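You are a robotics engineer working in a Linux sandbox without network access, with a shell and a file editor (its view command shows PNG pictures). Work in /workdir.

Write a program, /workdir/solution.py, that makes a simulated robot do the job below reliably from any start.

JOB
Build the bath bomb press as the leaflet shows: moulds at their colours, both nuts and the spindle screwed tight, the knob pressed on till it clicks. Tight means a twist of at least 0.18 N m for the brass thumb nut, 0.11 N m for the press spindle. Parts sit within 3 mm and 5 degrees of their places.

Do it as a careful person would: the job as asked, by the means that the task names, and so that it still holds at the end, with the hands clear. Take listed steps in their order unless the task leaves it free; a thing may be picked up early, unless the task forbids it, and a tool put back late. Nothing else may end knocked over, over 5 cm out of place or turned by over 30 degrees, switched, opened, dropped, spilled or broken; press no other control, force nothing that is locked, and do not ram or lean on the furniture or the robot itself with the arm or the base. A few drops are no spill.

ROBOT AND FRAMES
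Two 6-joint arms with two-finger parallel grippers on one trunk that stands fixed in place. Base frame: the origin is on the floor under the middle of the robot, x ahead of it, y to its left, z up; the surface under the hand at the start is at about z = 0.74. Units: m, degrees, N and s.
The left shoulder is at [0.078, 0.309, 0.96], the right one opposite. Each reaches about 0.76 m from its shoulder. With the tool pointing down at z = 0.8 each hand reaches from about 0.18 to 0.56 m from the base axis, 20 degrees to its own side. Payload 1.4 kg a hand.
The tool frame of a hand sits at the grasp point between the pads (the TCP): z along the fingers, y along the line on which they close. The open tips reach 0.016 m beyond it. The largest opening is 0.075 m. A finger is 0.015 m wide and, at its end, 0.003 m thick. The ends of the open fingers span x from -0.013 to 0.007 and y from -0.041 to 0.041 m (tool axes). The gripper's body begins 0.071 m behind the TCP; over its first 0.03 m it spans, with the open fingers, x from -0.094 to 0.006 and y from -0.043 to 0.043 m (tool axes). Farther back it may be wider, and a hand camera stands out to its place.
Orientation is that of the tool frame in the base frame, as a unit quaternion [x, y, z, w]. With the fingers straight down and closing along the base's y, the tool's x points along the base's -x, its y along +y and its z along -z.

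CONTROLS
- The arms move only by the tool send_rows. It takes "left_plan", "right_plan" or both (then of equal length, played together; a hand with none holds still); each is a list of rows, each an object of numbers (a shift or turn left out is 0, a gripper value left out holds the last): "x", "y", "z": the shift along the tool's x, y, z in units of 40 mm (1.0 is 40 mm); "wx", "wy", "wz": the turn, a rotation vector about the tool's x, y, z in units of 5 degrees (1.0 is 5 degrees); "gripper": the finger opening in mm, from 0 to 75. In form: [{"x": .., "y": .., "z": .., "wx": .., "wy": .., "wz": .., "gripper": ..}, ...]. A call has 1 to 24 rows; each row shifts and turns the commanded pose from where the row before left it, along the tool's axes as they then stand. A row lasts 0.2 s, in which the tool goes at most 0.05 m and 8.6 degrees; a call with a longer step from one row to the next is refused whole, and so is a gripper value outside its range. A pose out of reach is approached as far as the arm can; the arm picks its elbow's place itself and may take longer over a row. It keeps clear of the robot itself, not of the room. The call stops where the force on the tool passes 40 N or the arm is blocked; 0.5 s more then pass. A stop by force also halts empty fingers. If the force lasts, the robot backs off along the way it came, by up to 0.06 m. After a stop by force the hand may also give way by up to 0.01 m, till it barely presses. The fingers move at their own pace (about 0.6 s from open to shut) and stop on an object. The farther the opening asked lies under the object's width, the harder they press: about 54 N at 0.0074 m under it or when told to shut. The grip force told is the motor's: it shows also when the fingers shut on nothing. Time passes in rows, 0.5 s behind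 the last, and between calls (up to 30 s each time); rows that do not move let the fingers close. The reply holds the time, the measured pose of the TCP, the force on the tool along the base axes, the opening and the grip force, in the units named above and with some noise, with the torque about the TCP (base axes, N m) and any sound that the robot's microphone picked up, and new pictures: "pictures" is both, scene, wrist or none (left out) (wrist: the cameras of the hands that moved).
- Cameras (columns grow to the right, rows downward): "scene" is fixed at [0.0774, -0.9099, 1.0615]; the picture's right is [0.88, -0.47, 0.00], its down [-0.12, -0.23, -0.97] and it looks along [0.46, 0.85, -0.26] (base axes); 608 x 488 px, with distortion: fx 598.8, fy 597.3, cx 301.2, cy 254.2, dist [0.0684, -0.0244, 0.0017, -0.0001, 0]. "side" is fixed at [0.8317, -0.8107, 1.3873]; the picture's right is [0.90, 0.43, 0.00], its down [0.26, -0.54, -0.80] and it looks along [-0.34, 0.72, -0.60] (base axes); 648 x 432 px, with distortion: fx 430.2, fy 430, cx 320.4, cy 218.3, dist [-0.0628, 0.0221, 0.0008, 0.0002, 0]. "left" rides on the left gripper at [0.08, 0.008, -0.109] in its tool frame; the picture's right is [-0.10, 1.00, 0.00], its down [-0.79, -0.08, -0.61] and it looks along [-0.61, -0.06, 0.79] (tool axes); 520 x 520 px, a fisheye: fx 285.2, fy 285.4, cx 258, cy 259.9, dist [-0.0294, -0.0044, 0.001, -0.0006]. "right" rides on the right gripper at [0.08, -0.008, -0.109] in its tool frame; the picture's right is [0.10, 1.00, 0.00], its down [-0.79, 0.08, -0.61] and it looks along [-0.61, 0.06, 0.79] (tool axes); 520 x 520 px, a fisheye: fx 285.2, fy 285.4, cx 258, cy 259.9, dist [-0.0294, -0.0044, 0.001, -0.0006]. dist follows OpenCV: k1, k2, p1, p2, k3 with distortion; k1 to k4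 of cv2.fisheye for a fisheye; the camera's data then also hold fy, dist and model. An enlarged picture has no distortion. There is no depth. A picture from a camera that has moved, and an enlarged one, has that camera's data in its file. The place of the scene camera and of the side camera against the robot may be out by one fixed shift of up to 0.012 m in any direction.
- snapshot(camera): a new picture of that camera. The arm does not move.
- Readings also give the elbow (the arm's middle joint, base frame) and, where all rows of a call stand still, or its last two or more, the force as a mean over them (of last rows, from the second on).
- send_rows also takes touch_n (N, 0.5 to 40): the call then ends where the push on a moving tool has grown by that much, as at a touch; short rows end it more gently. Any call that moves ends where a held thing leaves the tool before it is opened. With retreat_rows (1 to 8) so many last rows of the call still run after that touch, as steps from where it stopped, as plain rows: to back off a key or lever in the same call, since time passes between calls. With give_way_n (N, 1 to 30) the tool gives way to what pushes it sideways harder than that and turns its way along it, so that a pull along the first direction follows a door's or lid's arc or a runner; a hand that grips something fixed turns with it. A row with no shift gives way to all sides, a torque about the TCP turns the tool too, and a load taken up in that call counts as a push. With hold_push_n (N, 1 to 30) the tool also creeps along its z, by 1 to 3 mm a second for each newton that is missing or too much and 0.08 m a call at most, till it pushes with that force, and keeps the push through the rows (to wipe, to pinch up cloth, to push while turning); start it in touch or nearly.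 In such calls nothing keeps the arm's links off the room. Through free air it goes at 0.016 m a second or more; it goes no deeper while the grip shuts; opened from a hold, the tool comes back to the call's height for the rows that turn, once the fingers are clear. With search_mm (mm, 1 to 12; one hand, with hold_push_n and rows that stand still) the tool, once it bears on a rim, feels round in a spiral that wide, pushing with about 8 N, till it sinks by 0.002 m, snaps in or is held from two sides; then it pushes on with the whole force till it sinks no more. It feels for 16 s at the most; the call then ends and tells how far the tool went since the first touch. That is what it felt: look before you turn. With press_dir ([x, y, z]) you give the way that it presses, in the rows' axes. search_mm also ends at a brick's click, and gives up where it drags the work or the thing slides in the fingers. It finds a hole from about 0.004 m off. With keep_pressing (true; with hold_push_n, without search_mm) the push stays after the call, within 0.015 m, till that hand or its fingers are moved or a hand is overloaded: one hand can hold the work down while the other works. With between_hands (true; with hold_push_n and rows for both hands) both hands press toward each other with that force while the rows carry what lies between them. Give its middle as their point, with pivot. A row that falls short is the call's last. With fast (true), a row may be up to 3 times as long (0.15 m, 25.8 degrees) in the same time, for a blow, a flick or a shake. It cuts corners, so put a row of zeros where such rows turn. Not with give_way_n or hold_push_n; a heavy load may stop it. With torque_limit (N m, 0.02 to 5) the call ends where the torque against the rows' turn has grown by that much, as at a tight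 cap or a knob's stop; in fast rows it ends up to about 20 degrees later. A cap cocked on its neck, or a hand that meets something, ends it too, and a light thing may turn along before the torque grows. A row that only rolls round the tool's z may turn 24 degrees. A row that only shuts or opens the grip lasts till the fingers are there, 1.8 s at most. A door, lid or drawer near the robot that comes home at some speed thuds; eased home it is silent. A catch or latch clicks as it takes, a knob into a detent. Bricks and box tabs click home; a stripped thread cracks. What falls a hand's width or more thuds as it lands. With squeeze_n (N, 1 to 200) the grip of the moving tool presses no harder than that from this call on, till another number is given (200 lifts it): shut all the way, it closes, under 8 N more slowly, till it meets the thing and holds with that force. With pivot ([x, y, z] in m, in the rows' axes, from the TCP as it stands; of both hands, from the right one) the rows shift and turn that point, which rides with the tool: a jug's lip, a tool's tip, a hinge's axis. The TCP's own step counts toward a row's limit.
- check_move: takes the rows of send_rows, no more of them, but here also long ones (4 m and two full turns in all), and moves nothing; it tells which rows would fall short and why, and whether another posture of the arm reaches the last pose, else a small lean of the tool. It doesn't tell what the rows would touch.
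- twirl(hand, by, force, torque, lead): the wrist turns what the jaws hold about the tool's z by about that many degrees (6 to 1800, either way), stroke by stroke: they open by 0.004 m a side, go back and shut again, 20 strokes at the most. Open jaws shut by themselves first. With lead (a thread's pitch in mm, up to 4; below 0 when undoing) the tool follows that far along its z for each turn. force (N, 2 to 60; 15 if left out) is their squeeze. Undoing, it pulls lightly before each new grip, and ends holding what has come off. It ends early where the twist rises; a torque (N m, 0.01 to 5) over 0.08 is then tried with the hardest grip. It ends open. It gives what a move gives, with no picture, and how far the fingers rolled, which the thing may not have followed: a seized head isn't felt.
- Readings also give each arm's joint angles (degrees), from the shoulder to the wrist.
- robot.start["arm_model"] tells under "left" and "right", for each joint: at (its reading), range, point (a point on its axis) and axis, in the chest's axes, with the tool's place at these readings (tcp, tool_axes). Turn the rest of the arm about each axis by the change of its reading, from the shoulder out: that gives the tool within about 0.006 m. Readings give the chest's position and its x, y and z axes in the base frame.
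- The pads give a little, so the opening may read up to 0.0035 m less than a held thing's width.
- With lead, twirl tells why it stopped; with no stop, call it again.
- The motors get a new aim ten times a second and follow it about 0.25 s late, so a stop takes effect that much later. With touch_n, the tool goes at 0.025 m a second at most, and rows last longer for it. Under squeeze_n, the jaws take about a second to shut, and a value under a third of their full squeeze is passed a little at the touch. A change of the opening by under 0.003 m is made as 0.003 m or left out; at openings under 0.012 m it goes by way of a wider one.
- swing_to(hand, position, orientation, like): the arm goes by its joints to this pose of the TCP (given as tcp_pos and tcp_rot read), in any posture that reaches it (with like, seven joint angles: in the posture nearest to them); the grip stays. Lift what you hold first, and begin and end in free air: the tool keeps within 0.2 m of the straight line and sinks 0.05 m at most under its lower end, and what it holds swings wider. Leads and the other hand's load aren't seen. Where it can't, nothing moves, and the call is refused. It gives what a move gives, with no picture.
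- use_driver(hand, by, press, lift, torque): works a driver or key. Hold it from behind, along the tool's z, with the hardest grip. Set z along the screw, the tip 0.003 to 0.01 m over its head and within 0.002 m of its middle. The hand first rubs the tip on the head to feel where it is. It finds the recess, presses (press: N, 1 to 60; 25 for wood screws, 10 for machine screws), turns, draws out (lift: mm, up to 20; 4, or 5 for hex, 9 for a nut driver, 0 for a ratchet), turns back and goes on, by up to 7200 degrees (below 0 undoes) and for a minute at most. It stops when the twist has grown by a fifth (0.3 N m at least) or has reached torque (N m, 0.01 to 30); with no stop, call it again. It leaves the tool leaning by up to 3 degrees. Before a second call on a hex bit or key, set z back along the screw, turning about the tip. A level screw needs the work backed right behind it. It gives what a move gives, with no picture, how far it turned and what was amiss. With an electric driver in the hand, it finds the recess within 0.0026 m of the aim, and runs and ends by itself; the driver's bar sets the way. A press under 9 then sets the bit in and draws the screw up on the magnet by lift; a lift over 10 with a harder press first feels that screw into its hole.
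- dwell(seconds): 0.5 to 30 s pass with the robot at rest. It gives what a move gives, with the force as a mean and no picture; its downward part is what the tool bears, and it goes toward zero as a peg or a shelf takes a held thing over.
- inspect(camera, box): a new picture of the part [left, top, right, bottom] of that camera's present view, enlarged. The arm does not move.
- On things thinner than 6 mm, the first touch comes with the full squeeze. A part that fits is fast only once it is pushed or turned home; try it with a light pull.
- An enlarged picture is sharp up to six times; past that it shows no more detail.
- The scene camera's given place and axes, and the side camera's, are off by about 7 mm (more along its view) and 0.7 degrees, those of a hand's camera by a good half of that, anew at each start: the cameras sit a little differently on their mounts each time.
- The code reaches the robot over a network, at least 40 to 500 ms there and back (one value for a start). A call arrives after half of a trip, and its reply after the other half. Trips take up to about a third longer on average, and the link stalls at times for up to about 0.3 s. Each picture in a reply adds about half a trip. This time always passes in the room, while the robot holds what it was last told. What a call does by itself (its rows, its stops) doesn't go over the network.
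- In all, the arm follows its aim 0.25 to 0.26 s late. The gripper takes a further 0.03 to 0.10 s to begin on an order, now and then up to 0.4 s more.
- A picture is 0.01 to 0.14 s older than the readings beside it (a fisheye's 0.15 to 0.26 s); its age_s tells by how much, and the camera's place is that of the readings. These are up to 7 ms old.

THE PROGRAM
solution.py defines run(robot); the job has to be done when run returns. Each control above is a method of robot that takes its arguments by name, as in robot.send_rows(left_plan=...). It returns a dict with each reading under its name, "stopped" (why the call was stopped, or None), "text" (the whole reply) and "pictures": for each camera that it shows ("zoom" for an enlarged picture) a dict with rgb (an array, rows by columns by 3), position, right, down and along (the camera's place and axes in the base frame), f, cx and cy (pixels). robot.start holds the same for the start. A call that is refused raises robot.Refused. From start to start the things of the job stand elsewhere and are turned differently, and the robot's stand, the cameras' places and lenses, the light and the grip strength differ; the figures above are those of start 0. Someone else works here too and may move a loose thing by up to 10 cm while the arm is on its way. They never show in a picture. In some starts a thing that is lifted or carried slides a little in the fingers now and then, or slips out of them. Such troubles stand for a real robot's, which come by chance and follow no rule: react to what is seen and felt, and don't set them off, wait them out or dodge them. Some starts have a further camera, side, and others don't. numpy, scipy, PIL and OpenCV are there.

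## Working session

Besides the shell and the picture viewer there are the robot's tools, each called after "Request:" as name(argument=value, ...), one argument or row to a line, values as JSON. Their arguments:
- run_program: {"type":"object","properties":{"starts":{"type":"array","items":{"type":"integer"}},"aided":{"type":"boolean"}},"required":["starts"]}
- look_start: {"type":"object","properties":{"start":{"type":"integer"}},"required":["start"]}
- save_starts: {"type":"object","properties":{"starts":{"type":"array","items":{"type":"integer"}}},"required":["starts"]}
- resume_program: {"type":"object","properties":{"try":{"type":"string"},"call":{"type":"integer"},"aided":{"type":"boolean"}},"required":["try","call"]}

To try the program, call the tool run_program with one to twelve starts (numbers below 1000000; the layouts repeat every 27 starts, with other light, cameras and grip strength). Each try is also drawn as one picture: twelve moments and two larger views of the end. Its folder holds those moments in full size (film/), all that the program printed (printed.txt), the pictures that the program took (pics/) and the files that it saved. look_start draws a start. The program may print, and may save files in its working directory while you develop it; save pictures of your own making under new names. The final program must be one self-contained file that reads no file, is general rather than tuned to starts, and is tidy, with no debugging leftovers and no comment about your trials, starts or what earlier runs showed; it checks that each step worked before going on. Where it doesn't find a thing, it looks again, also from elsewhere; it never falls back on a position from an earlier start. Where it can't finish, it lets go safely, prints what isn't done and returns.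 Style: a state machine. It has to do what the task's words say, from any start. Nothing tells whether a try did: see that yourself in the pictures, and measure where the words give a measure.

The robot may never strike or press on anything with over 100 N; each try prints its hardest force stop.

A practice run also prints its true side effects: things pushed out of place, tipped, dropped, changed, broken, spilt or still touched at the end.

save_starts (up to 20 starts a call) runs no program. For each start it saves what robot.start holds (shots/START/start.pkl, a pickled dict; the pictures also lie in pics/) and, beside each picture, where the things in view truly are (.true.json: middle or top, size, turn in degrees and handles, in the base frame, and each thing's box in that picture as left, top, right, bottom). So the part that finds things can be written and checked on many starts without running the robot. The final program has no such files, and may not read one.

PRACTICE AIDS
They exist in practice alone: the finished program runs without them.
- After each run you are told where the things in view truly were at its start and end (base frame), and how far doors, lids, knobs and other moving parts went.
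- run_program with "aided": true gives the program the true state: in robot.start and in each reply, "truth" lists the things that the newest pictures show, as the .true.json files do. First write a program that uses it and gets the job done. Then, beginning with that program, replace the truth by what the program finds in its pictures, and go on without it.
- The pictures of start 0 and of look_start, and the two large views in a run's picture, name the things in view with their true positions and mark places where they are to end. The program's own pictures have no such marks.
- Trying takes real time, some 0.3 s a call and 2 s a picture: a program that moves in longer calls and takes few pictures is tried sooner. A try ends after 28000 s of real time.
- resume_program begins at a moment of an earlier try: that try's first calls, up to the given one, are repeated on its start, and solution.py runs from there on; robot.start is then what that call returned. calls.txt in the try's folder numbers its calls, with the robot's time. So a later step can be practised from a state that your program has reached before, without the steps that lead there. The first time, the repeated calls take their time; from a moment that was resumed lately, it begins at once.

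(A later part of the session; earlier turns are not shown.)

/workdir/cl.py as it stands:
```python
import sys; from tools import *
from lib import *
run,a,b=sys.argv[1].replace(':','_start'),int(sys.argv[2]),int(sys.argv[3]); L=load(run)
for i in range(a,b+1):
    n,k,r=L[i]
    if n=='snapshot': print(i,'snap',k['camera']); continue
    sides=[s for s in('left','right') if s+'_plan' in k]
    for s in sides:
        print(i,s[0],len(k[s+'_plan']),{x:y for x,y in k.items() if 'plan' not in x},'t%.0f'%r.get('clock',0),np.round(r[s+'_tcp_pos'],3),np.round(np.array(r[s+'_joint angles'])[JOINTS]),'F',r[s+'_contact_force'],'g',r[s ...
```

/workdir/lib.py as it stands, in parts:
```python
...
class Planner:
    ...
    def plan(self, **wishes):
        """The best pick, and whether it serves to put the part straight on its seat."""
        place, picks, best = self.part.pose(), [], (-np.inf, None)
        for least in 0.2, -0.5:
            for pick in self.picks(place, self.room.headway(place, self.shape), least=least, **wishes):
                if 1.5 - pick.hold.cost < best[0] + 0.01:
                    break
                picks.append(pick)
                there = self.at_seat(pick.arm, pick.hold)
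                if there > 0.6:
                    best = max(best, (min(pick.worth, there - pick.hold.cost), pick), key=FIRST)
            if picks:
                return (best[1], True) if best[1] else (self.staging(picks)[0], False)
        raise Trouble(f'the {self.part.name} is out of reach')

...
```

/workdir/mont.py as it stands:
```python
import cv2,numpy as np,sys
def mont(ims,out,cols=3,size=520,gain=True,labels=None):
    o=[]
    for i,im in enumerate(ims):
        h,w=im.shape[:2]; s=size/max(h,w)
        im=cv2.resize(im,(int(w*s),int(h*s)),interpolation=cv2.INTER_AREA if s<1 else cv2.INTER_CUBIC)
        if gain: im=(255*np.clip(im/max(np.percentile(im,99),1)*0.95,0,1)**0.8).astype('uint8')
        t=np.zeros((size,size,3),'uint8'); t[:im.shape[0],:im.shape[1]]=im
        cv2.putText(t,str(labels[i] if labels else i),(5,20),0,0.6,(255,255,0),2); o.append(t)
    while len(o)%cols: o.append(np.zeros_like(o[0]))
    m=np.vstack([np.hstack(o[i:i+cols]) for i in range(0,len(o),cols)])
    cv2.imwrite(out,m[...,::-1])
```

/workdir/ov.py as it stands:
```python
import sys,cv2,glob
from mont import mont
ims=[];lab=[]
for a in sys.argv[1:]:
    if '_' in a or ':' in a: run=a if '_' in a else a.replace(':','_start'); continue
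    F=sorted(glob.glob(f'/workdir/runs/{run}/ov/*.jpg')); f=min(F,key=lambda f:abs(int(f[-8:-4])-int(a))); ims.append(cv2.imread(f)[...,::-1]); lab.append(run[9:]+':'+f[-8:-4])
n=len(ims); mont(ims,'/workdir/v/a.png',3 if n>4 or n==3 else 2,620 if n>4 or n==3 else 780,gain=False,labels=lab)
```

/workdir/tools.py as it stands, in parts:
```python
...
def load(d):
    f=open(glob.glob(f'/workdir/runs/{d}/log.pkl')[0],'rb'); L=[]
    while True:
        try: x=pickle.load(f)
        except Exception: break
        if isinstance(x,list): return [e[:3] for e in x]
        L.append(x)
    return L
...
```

```bash
cd /workdir && python - <<'E'
from tools import *
import re
for st in '27','29','36','51':
    L=load('020_start'+st); out=[]
    for i,(n,k,r) in enumerate(L):
        for l in r['text'].split('\n'):
            if 'out of reach' in l or 'short' in l:
                out.append((i,l)); keys=[(x,r[x]) for x in r if not x.startswith(('left_','right_','pict','text','chest'))]
    print(st,len(out),[i for i,_ in out]); 
    for l in {re.sub(r'[\d.]+','#',l)[:200]:(i,l[:260]) for i,l in out}.values(): print('   ',l)
print(keys)
E
awk '$1>=170 && $1<=186 || $1>=255 && $1<=275 || $1>=445 && $1<=472' runs/020_start29/notes.txt | grep -v align | cut -c1-170
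```

```text
27 28 [172, 174, 175, 176, 177, 178, 180, 181, 182, 183, 184, 191, 197, 198, 201, 202, 203, 204, 205, 206, 208, 209, 211, 213, 216, 218, 238, 239]
    (239, "left hand out of reach, approached as far as the arm can: row 17 (row 17: the arm would meet the robot's body; short by 0.024 m and 5.0 degrees)")
29 3 [203, 211, 467]
    (203, "left hand out of reach, approached as far as the arm can: row 21 (row 21: the arm would meet the robot's body; short by 0.006 m and 0.0 degrees)")
    (211, 'left hand out of reach, approached as far as the arm can: row 4 (row 4: joint 4 at its end (1 is at the shoulder); short by 0.012 m and 0.0 degrees)')
    (467, "right hand out of reach, approached as far as the arm can: row 1 (row 1: the arm can't take that pose from this posture; short by 0.0 m and 3.0 degrees)")
36 3 [322, 328, 329]
    (322, "left hand out of reach, approached as far as the arm can: row 2 (row 2: the arm would meet the robot's body; short by 0.007 m and 0.0 degrees)")
    (329, 'left hand out of reach, approached as far as the arm can: row 2 (row 2: joint 4 at its end (1 is at the shoulder); short by 0.008 m and 0.0 degrees)')
51 5 [135, 149, 155, 187, 188]
    (188, "left hand out of reach, approached as far as the arm can: row 1 (row 1: the arm would meet the robot's body; short by 0.004 m and 0.0 degrees)")
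[('stopped', None), ('clock', 272.7), ('left hand out of reach, approached as far as the arm can', "row 1 (row 1: the arm would meet the robot's body; short by 0.004 m and 0.0 degrees)"), ("left joints allow a turn about the tool's z of", [100.0, 0.0])]
 170  314     look l sleev:0.75 sleev:0.30
 170  314   in hand [ 0.23 -0.01  0.43  0.02  0.04  0.02]
 170  314 == bring sleeve left
 170  314   route left 0.86 -1.8
 172  320     look l base:0.69 sleev:0.77
 172  320 == enter sleeve left
 174  322     look l base:0.72 sleev:0.76
 176  324     look l base:0.72 sleev:0.75
 176  324   entered [-0.23  0.33 -6.25  0.05  0.18 -0.14]
 176  324 == lower sleeve left
 178  326     look l base:0.73 sleev:0.72
 178  326   seated [ 0.02 -0.48  0.3  -0.14  0.01 -0.07]
 178  326 == release sleeve left
 181  330     look l base:0.72 sleev:0.85
 181  330   sits [ 0.13 -0.74 -0.05] 0.7
 181  330 == tick_off sleeve left
 181  330 == choose sleeve left
 181  330   sits [366.35 357.91   9.7 ] 89.7
 181  330 == plan sleeve left
 181  330   plan left True 0.6 0.5 [ 0.77  0.   -0.64] [673.75 430.22 769.59] [-0.26 -0.97  0.  ]
 181  330 == grasp sleeve left
 181  330   route left 0.86 0.0
 184  340     look l sleev:0.32
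 184  340 TROUBLE the sleeve is not where it was
 184  340 == recover sleeve left
 256  464     look l base:0.68 tupp:0.87
 259  468     look l base:0.64 tupp:0.83
 259  468   entered [ 0.61 -0.6  -4.16 -0.04  0.21 -0.22]
 259  468 == lower teal upper mould left
 261  471     look l base:0.65 tupp:0.83
 261  471   seated [ 0.68  0.67  0.84  0.02 -0.29 -0.21]
 261  471 == release teal upper mould left
 264  474   shifted teal upper mould [-0.12  0.99  0.3   5.51 -0.36  0.83] 0.62 0.73
 264  474     look l base:0.70 tupp:0.73
 264  474   sits [1.4  1.23 0.96] 5.8
 264  474 TROUBLE the teal upper mould does not sit in its place
 264  474 == recover teal upper mould left
 267  478     look l tupp:0.88
 267  478 == choose teal upper mould left
 267  478   sits [2.21 1.51 0.6 ] 6.5
 267  478 == plan teal upper mould left
 267  478   plan right True 1.18 0.0 [ 0.  0. -1.] [304.79 -79.05 785.6 ] [-0.1  -0.05  0.99]
 267  478 == grasp teal upper mould right
 267  478   route left 0.97 0.0
 268  489   route right 0.972 0.0
 270  493     look r tupp:0.80
 270  493   at grasp [ -0.18   1.81 -51.65  -0.2    0.63   0.05]
 272  496   shifted teal upper mould [ 0.11 -0.85  0.14 -0.02  0.52  0.33] 0.7 0.79
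 272  496     look r tupp:0.79
 272  496   at grasp [ -0.77   1.2  -23.28   0.56   0.37   0.39]
 274  498     look r tupp:0.66
 274  498   at grasp [ 0.92 -0.77  0.34  0.31 -0.16  0.16]
 275  500   took teal upper mould 52.9
 445  777     look l base:0.84 plate:0.85
 445  777   sits [ 0.75 -0.03  0.66] [-0.04 -0.02 -1.66] 1.4
 445  777 == tick_off plate right
 445  777 == choose plate right
 445  777   sits [ 349.99 -149.47 -106.81] [ 370.88 -148.02  -87.88] 4.0
 445  777 == plan bar right
 445  777   plan right False -0.75 0.52 [ 0.16  0.42 -0.89] [ 664.55 -151.3   755.15] [-0.01  0.07  1.  ]
 445  777 == grasp bar right
 445  777   route left 0.97 0.0
 446  788   route right 0.888 0.0
 449  795     look r bar:0.95
 449  795   at grasp [  0.58  -1.56 -47.92   0.34  -0.17  -0.11]
 451  798   shifted bar [ 0.06  1.55 -0.07 -0.02 -0.11  0.1 ] 0.87 0.96
 451  798     look r bar:0.96
 451  798   at grasp [ -0.51   4.19 -28.06  -0.42   0.05   0.05]
 453  800   shifted bar [ 2.42  2.31 -0.26 -0.01 -0.05  0.56] 0.5 0.94
 453  800     look r bar:0.94
 453  800   at grasp [ -1.99   4.66 -12.21  -0.54  -0.09   0.53]
 455  802   shifted bar [ 7.69  2.72 -0.3   0.09 -0.14  0.86] 0.03 0.92
 455  802     look r bar:0.92
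 455  802   at grasp [ -2.01   4.28 -12.79  -1.74  -0.12   0.89]
 457  805   took bar 0.0
 457  805 TROUBLE the fingers missed the bar
 457  805 == recover bar right
 460  811 TROUBLE the right hand is held up
 460  811 == recover bar right
 463  817 TROUBLE the right hand is held up
 463  817 == recover bar right
 466  822 TROUBLE the right hand is held up
 466  822 == recover bar right
 469  828 TROUBLE the right hand is held up
 469  828 == recover bar right
 471  833 TROUBLE the right hand is held up
 471  833 == recover bar right
```

```bash
cd /workdir && python cl.py 020:29 447 468; python ov.py 020:29 449 451 453 455 184 264; awk '$1>=455 && $1<=606' runs/020_start36/notes.txt | grep -v -e align -e route | cut -c1-150 | head -120
```

```text
447 r 24 {} t794 [ 0.6  -0.1   0.83] [13. 59. 56. 44. 80. 74.] F [-5.3, -1.3, 0.5] g 0.0416  
448 r 6 {} t795 [ 0.65 -0.15  0.82] [ 9. 61. 57. 36. 85. 91.] F [-2.0, 0.0, 0.3] g 0.0416  
449 snap right
450 r 5 {} t798 [ 0.66 -0.15  0.8 ] [ 9. 66. 52. 35. 85. 91.] F [-1.6, -0.6, 0.1] g 0.0416  
451 snap right
452 r 5 {} t800 [ 0.67 -0.15  0.79] [ 9. 70. 46. 36. 85. 92.] F [-2.5, -0.3, 2.1] g 0.0416  
453 snap right
454 r 4 {} t802 [ 0.68 -0.14  0.79] [ 9. 72. 44. 36. 85. 91.] F [2.1, -1.4, 5.5] g 0.0416  
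455 snap right
456 r 4 {} t804 [ 0.68 -0.14  0.78] [ 9. 76. 34. 40. 85. 91.] F [-3.7, -1.7, 7.8] g 0.0416  
457 r 1 {'squeeze_n': 200} t805 [ 0.68 -0.13  0.77] [10. 78. 35. 39. 84. 90.] F [1.5, -0.1, 3.8] g 0.0  
458 r 1 {'squeeze_n': 200} t806 [ 0.69 -0.13  0.78] [10. 77. 35. 36. 84. 91.] F [5.9, 1.0, 4.0] g 0.0397  
459 r 8 {} t809 [ 0.67 -0.14  0.78] [10. 72. 42. 39. 84. 90.] F [1.8, 0.5, 0.4] g 0.04  
460 r 8 {} t811 [ 0.67 -0.13  0.78] [10. 73. 42. 38. 84. 90.] F [2.8, -0.3, 5.9] g 0.04  
461 r 1 {'squeeze_n': 200} t812 [ 0.67 -0.13  0.78] [10. 73. 42. 37. 84. 90.] F [0.2, -1.3, 7.3] g 0.0516  
462 r 7 {} t815 [ 0.66 -0.13  0.79] [10. 72. 39. 44. 85. 90.] F [-1.5, -0.8, -0.2] g 0.0518  
463 r 7 {} t817 [ 0.65 -0.13  0.78] [11. 73. 40. 44. 85. 90.] F [-1.8, -1.0, 5.8] g 0.0518  
464 r 1 {'squeeze_n': 200} t818 [ 0.66 -0.13  0.78] [10. 73. 40. 43. 85. 90.] F [1.2, 0.3, 5.8] g 0.0637  
465 r 7 {} t820 [ 0.65 -0.13  0.8 ] [11. 73. 34. 52. 85. 90.] F [-0.6, 0.1, 0.4] g 0.0637  
466 r 6 {} t822 [ 0.64 -0.13  0.78] [11. 75. 35. 52. 86. 90.] F [1.9, 0.5, 4.4] g 0.0637  
467 r 1 {'squeeze_n': 200} t824 [ 0.64 -0.13  0.78] [11. 74. 35. 52. 85. 90.] F [-1.6, -1.2, 0.2] g 0.0748  
468 r 8 {} t826 [ 0.61 -0.13  0.79] [11. 65. 51. 46. 85. 89.] F [0.5, 1.2, -0.6] g 0.0748  
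 455  766     look l base:0.93
 462  775   shifted base [ 1.98 -2.06  0.24  0.06  0.03 -0.18] 0.69 0.93
 462  775     look r base:0.93 bar:0.70
 463  775     look l base:0.84 bar:0.30
 463  775   entered [-0.28 -0.55 -2.52 -0.19 -0.13 -0.17]
 463  775 == lower bar right
 465  778   shifted bar [-0.03  1.1   0.04  4.69  0.51  0.33] 0.39 0.76
 465  778     look r base:0.96 bar:0.76
 466  778     look l base:0.87
 466  778   seated [-1.61 -5.45  8.31 -5.42 -0.37  0.37]
 468  781   shifted bar [-0.16  1.59  0.95  6.57  0.47  0.15] 0.41 0.73
 468  781     look r base:0.92 bar:0.73
 469  781   shifted bar [-0.13 -4.3  -0.26 -6.07 -0.46  0.11] 0.53 0.66
 469  781     look l base:0.87
 469  781   seated [-0.57 -2.95  1.8  -1.9  -0.72  0.25]
 469  781 == release bar right
 472  786     look r base:0.91 bar:0.60
 473  786     look l base:0.89 bar:0.68
 473  786   sits [-2.01 -1.29 -9.17] [-1.66 -0.63  9.76] 4.0
 473  786 TROUBLE the bar does not sit in its place
 473  786 == recover bar right
 476  790     look r bar:0.55
 476  790 == choose bar right
 476  790   sits [-2.09 -1.34 -9.12] [-1.7  -0.55 11.73] 4.4
 476  790 == plan bar right
 476  790   plan left True 1.42 0.08 [ 0.  0. -1.] [293.92  -1.64 856.12] [-0.    0.08  1.  ]
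 476  790 == grasp bar left
 480  802     look l bar:0.50
 480  802   at grasp [  3.13   2.84 -52.02  -0.5    0.62  -0.2 ]
 482  805     look l bar:0.60
 482  805   at grasp [  0.2    0.28 -25.87   0.33   0.19   0.13]
 484  807     look l bar:0.40
 484  807 TROUBLE the bar is not where it was
 484  807 == recover bar left
 487  811   shifted bar [-0.78  1.74 -4.45  6.59  0.53  0.08] 0.54 0.65
 487  811     look l bar:0.65
 487  811 == choose bar left
 487  811   sits [ -1.94  -6.02 -29.29] [-0.96 -0.59 24.97] 11.5
 487  811 == plan bar left
 487  811   plan left True 1.42 0.08 [ 0.  0. -1.] [294.21  -3.97 852.59] [-0.01  0.2   0.98]
 487  811 == grasp bar left
 489  814     look l bar:0.59
 489  814   at grasp [ -1.41  -1.98 -48.79   0.07   0.23  -0.02]
 491  816     look l bar:0.68
 491  816   at grasp [  0.3   -0.68 -24.97   0.44   0.05   0.05]
 493  818   shifted bar [ 1.32 -0.86  0.16  0.09 -0.07 -0.25] 0.63 0.74
 493  818     look l bar:0.74
 493  818   at grasp [-1.76  1.74 -1.76 -0.3   0.2  -0.17]
 495  820   shifted bar [-1.26 -0.15  0.11 -0.05  0.04  0.24] 0.54 0.65
 495  820     look l bar:0.65
 495  820   at grasp [ 1.13 -0.93  0.56  0.32 -0.09  0.18]
 496  822   took bar 29.6
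 498  825     look l bar:0.74
 498  825   in hand [-1.25 -0.21 -1.12 -0.89  0.28 -0.31]
 498  825 == bring bar left
 500  828     look l base:0.86 bar:0.67
 502  832     look r base:0.62
 502  832 == enter bar left
 504  834     look l base:0.87 bar:0.66
 505  834     look r base:0.64
 508  838     look l base:0.86 bar:0.65
 509  838     look r base:0.71
 509  838   entered [ 0.23 -1.68 -2.65 -0.59 -0.91 -0.1 ]
 509  838 == lower bar left
 511  842   shifted bar [ 0.12  1.2  -0.44  1.66  0.06 -0.46] 0.41 0.6
 511  842     look l base:0.82 bar:0.60
 512  842     look r base:0.71
 512  842   seated [ 2.1  -5.84 12.64 -4.17 -2.24 -0.41]
 514  845   shifted bar [0.03 3.36 0.05 3.97 0.11 0.02] 0.43 0.6
 514  845     look l base:0.88 bar:0.60
 515  845     look r base:0.85
 515  845   seated [ 1.49 -9.21  8.9  -6.01 -0.77 -0.27]
 515  845 TROUBLE the bar sticks
 515  845 == recover bar left
 517  849   shifted bar [-0.    2.42  0.51  0.62  0.06  0.  ] 0.65 0.74
 517  849     look l bar:0.74
 517  849 == choose bar left
 517  849 == set_down bar left
 517  849   stage [340. 340. 740.] [0. 0. 1.] [0. 0. 1.]
 521  862     look l bar:0.60
 523  866   set down [ 0.33  0.12  0.3  -0.03 -0.   -0.16]
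 526  869     look l bar:0.64
 526  869 == choose bar left
 526  869   sits [  43.52  341.04 -115.51] [  42.92  341.04 -115.42] 0.2
 526  869 == plan bar left
 526  869   plan left True 1.02 0.48 [ 0.  0. -1.] [339.32 340.22 738.99] [-0.  0.  1.]
 526  869 == grasp bar left
 529  878     look l bar:0.59
 529  878   at grasp [  1.06   2.34 -51.17   0.92   0.33  -0.48]
 531  880     look l bar:0.76
 531  880   at grasp [  0.07   0.58 -25.35   0.23  -0.04   0.39]
 533  883     look l bar:0.73
 533  883   at grasp [ 0.42  0.64  0.04  0.33 -0.12  0.31]
 534  885   took bar 29.6
 536  886     look l bar:0.74
 536  886   in hand [-0.14 -0.42 -0.43 -1.55  0.23 -0.13]
 536  886 == bring bar left
 538  892     look l base:0.76 bar:0.74
 540  896   shifted bar [ 0.1  -0.76  1.64  2.57  1.26 -0.09] 0.65 0.75
 540  896     look r base:0.78
 540  896 == enter bar left
 546  903     look l base:0.82 bar:0.70
 547  903     look r base:0.88 bar:0.46
 549  906     look l base:0.86 bar:0.75
 550  906     look r base:0.95 bar:0.41
 550  906   entered [-0.05  1.88 -3.49 -0.1  -0.05 -0.11]
 550  906 == lower bar left
 552  910   shifted bar [-0.03  1.82  0.44  7.07 -0.02 -0.02] 0.31 0.74
 552  910     look l base:0.83 bar:0.74
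 553  910     look r base:0.89
 553  910   seated [ 0.12  4.32  4.8   7.07 -1.94 -0.12]
 555  914   shifted bar [-0.09  3.32  0.44  9.59  0.12 -0.28] 0.22 0.61
 555  914     look l base:0.88 bar:0.61
 556  914   shifted bar [-0.01 -9.36 -1.48 -9.21  1.49  0.17] 0.5 0.58
 556  914     look r base:0.82
 556  914   seated [ 0.03 -1.48 -4.43  1.14  1.23  0.17]
 556  914 == release bar left
 559  918   shifted bar [-0.8   3.82 -0.16  9.96  0.1  -0.13] 0.44 0.64
 559  918     look l base:0.78 bar:0.64
 560  918     look r base:0.80 bar:0.53
```

View /workdir/v/a.png

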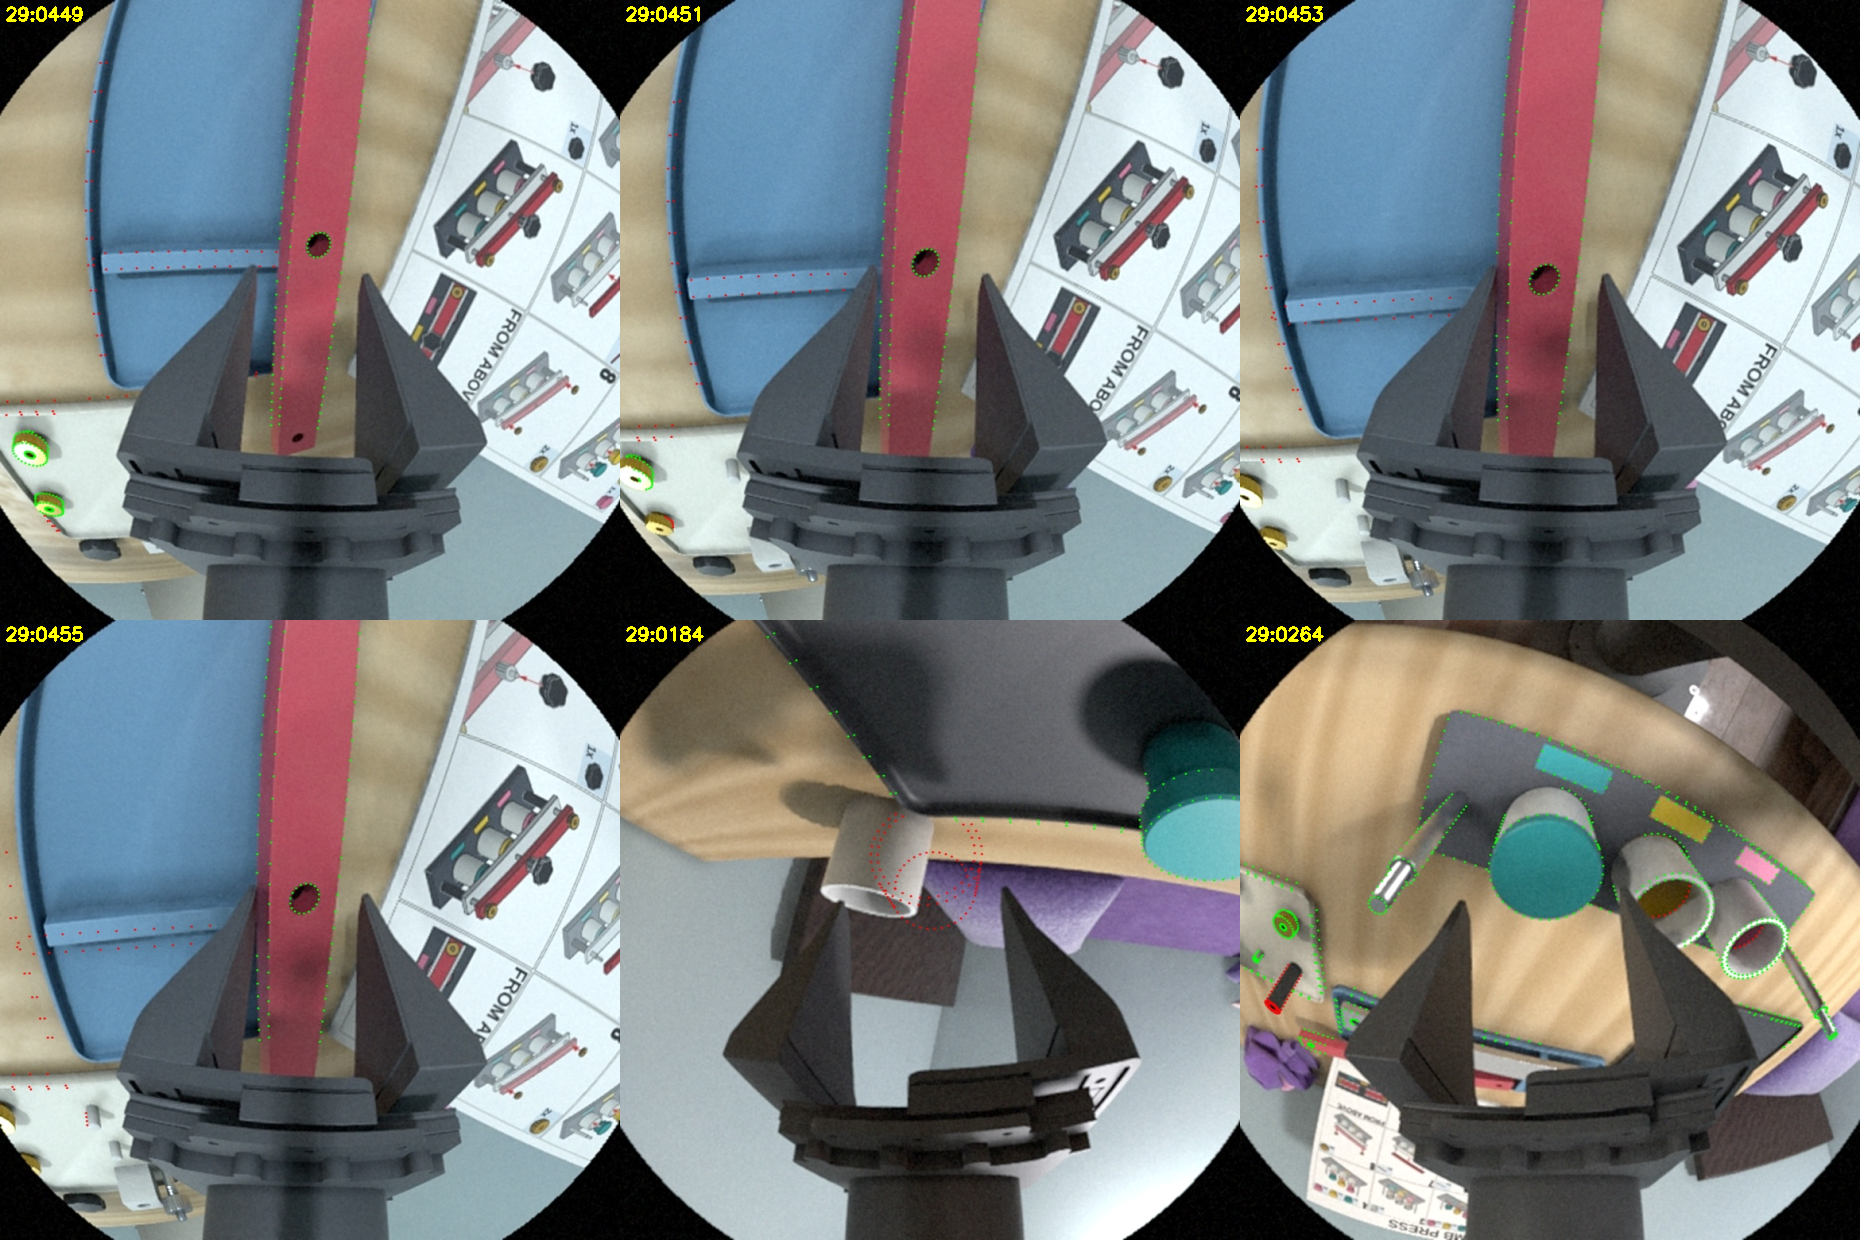

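```bash
cd /workdir && python ov.py 020:36 462 463 465 466 && awk '$1>=440 && $1<=466' runs/020_start36/notes.txt | cut -c1-150
```

```text
 440  742     look r bar:0.56
 440  742   at grasp [ -0.67  -0.73 -48.98  -0.3    0.08   0.02]
 442  745     look r bar:0.80
 442  745   at grasp [  0.67  -1.84 -27.47  -0.17   0.36   0.11]
 444  747   shifted bar [ 0.5  -0.31 -0.96 -0.13  0.33  0.02] 0.48 0.6
 444  747     look r bar:0.60
 444  747   at grasp [-0.14  0.21 -0.54 -0.58  0.14  0.  ]
 445  749   took bar 29.8
 447  750     look r bar:0.70
 447  750   in hand [-0.27  0.26  0.8   1.22 -0.61  0.23]
 447  750 == bring bar right
 447  750   route right 0.94 0.0
 450  760     look r base:0.85 bar:0.64
 450  760   route left 0.969 0.0
 452  764     look l base:0.86
 452  764 == enter bar right
 452  764     align [-0.33  3.89 14.73  2.34  0.53  0.08]
 453  766     align [-0.01  1.56 -1.9   0.18  0.29  0.05]
 454  766     look r base:0.92 bar:0.69
 455  766     look l base:0.93
 455  766     align [ 0.14  1.8  -2.21  0.28  0.24  0.02]
 456  769     align [-1.38 -1.88 -0.51 -0.6   0.47  0.01]
 457  770     align [ 1.22  1.39  1.3  -0.36 -0.24 -0.06]
 458  771     align [ 0.66  0.24 -3.2  -0.44 -0.16 -0.06]
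 459  772     align [-1.35 -1.94  0.07 -0.76  0.32 -0.07]
 462  775   shifted base [ 1.98 -2.06  0.24  0.06  0.03 -0.18] 0.69 0.93
 462  775     look r base:0.93 bar:0.70
 463  775     look l base:0.84 bar:0.30
 463  775   entered [-0.28 -0.55 -2.52 -0.19 -0.13 -0.17]
 463  775 == lower bar right
 465  778   shifted bar [-0.03  1.1   0.04  4.69  0.51  0.33] 0.39 0.76
 465  778     look r base:0.96 bar:0.76
 466  778     look l base:0.87
 466  778   seated [-1.61 -5.45  8.31 -5.42 -0.37  0.37]
```

View /workdir/v/a.png

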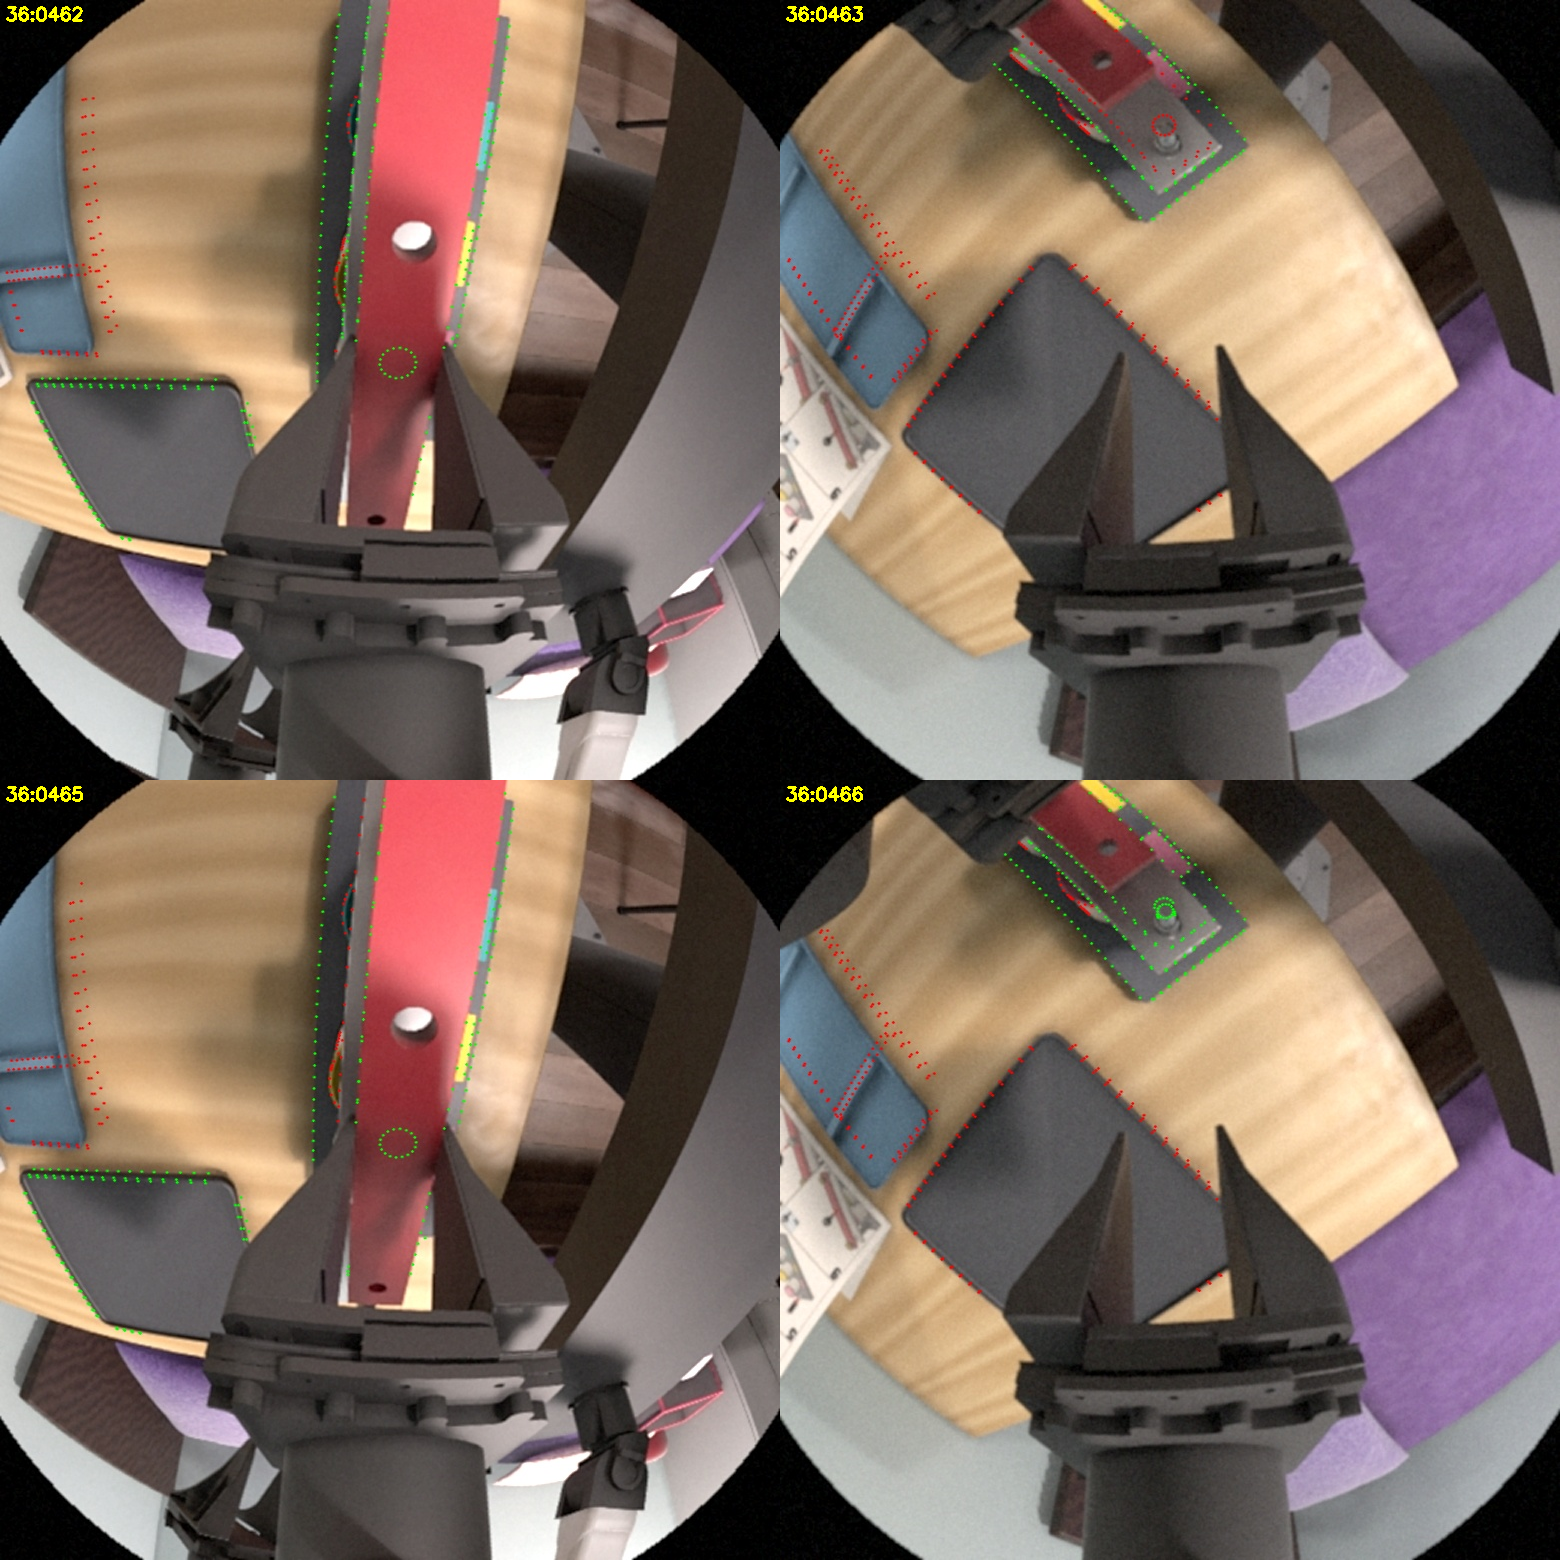

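```bash
cd /workdir && awk '$1>=408 && $1<=440' runs/020_start36/notes.txt | cut -c1-150; python ov.py 020:36 420 424 428 432 436 440
```

```text
 409  693     look r base:0.83 plate:0.96
 410  693   shifted plate [ 0.47 -0.49  1.31 -0.16 -0.93 -0.52] 0.55 0.8
 410  693     look l base:0.83
 410  693   entered [-0.27  0.04 -3.71 -0.04 -1.16 -0.33]
 410  693 == lower plate right
 412  696   shifted plate [-0.28  0.06 -1.42  0.08 -0.05  0.56] 0.82 0.94
 412  696     look r base:0.95 plate:0.94
 413  696     look l base:0.80
 413  696   seated [ 0.8  -0.01  4.15  0.19 -1.26  0.16]
 413  696 == release plate right
 416  700     look r base:0.87 plate:0.95
 417  700     look l base:0.79 plate:0.83
 417  700   sits [ 0.2  -0.35  0.72] [ 0.89 -0.35  0.35] 2.2
 417  700 == tick_off plate right
 417  700 == choose plate right
 417  700   sits [ 348.26 -115.49  -98.92] [ 348.71 -115.49  -98.87] 0.5
 417  700 == plan bar right
 417  700   plan right False -0.96 1.32 [ 0.16  0.42 -0.89] [ 642.82 -116.71  755.03] [-0.01  0.    1.  ]
 417  700 == grasp bar right
 417  700   route left 0.97 0.0
 418  706   route right 0.886 -1.6
 421  714     look r bar:0.74
 421  714   at grasp [  1.1   -4.11 -47.51   0.61   0.21  -0.23]
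 423  717     look r bar:0.76
 423  717   at grasp [  1.83   5.87 -29.07  -0.92   0.29  -0.11]
 425  719     look r bar:0.76
 425  719   at grasp [ 0.04 -2.3  -0.87  0.51 -0.29  0.14]
 427  721     look r bar:0.77
 427  721   at grasp [-0.57  2.66  0.02 -0.24  0.04  0.22]
 429  724   took bar 32.4
 431  726     look r bar:0.75
 431  726   in hand [-1.04 -0.05  0.02 -0.25 -0.31 -0.06]
 431  726 == set_down bar right
 431  726   stage [ 360.6 -500.   744.2] [0.28 0.   0.96] [0. 0. 1.]
 431  726   route right 0.86 0.0
 433  732   shifted bar [-0.02 -0.08 -0.27 -0.47  1.06 -0.36] 0.61 0.7
 433  732     look r bar:0.70
 435  736   set down [ 2.17 -0.43  0.39 -0.3  -0.24 -0.24]
 438  739     look r bar:0.66
 438  739 == choose bar right
 438  739   sits [  69.23 -499.91 -111.99] [  72.26 -499.89 -113.05] 5.7
 438  739 == plan bar right
 438  739   plan right True 1.14 0.08 [ 0.  0. -1.] [ 364.29 -500.5   742.15] [-0.1 -0.   1. ]
 438  739 == grasp bar right
 438  739   route right 0.812 0.0
 440  742     look r bar:0.56
 440  742   at grasp [ -0.67  -0.73 -48.98  -0.3    0.08   0.02]
```

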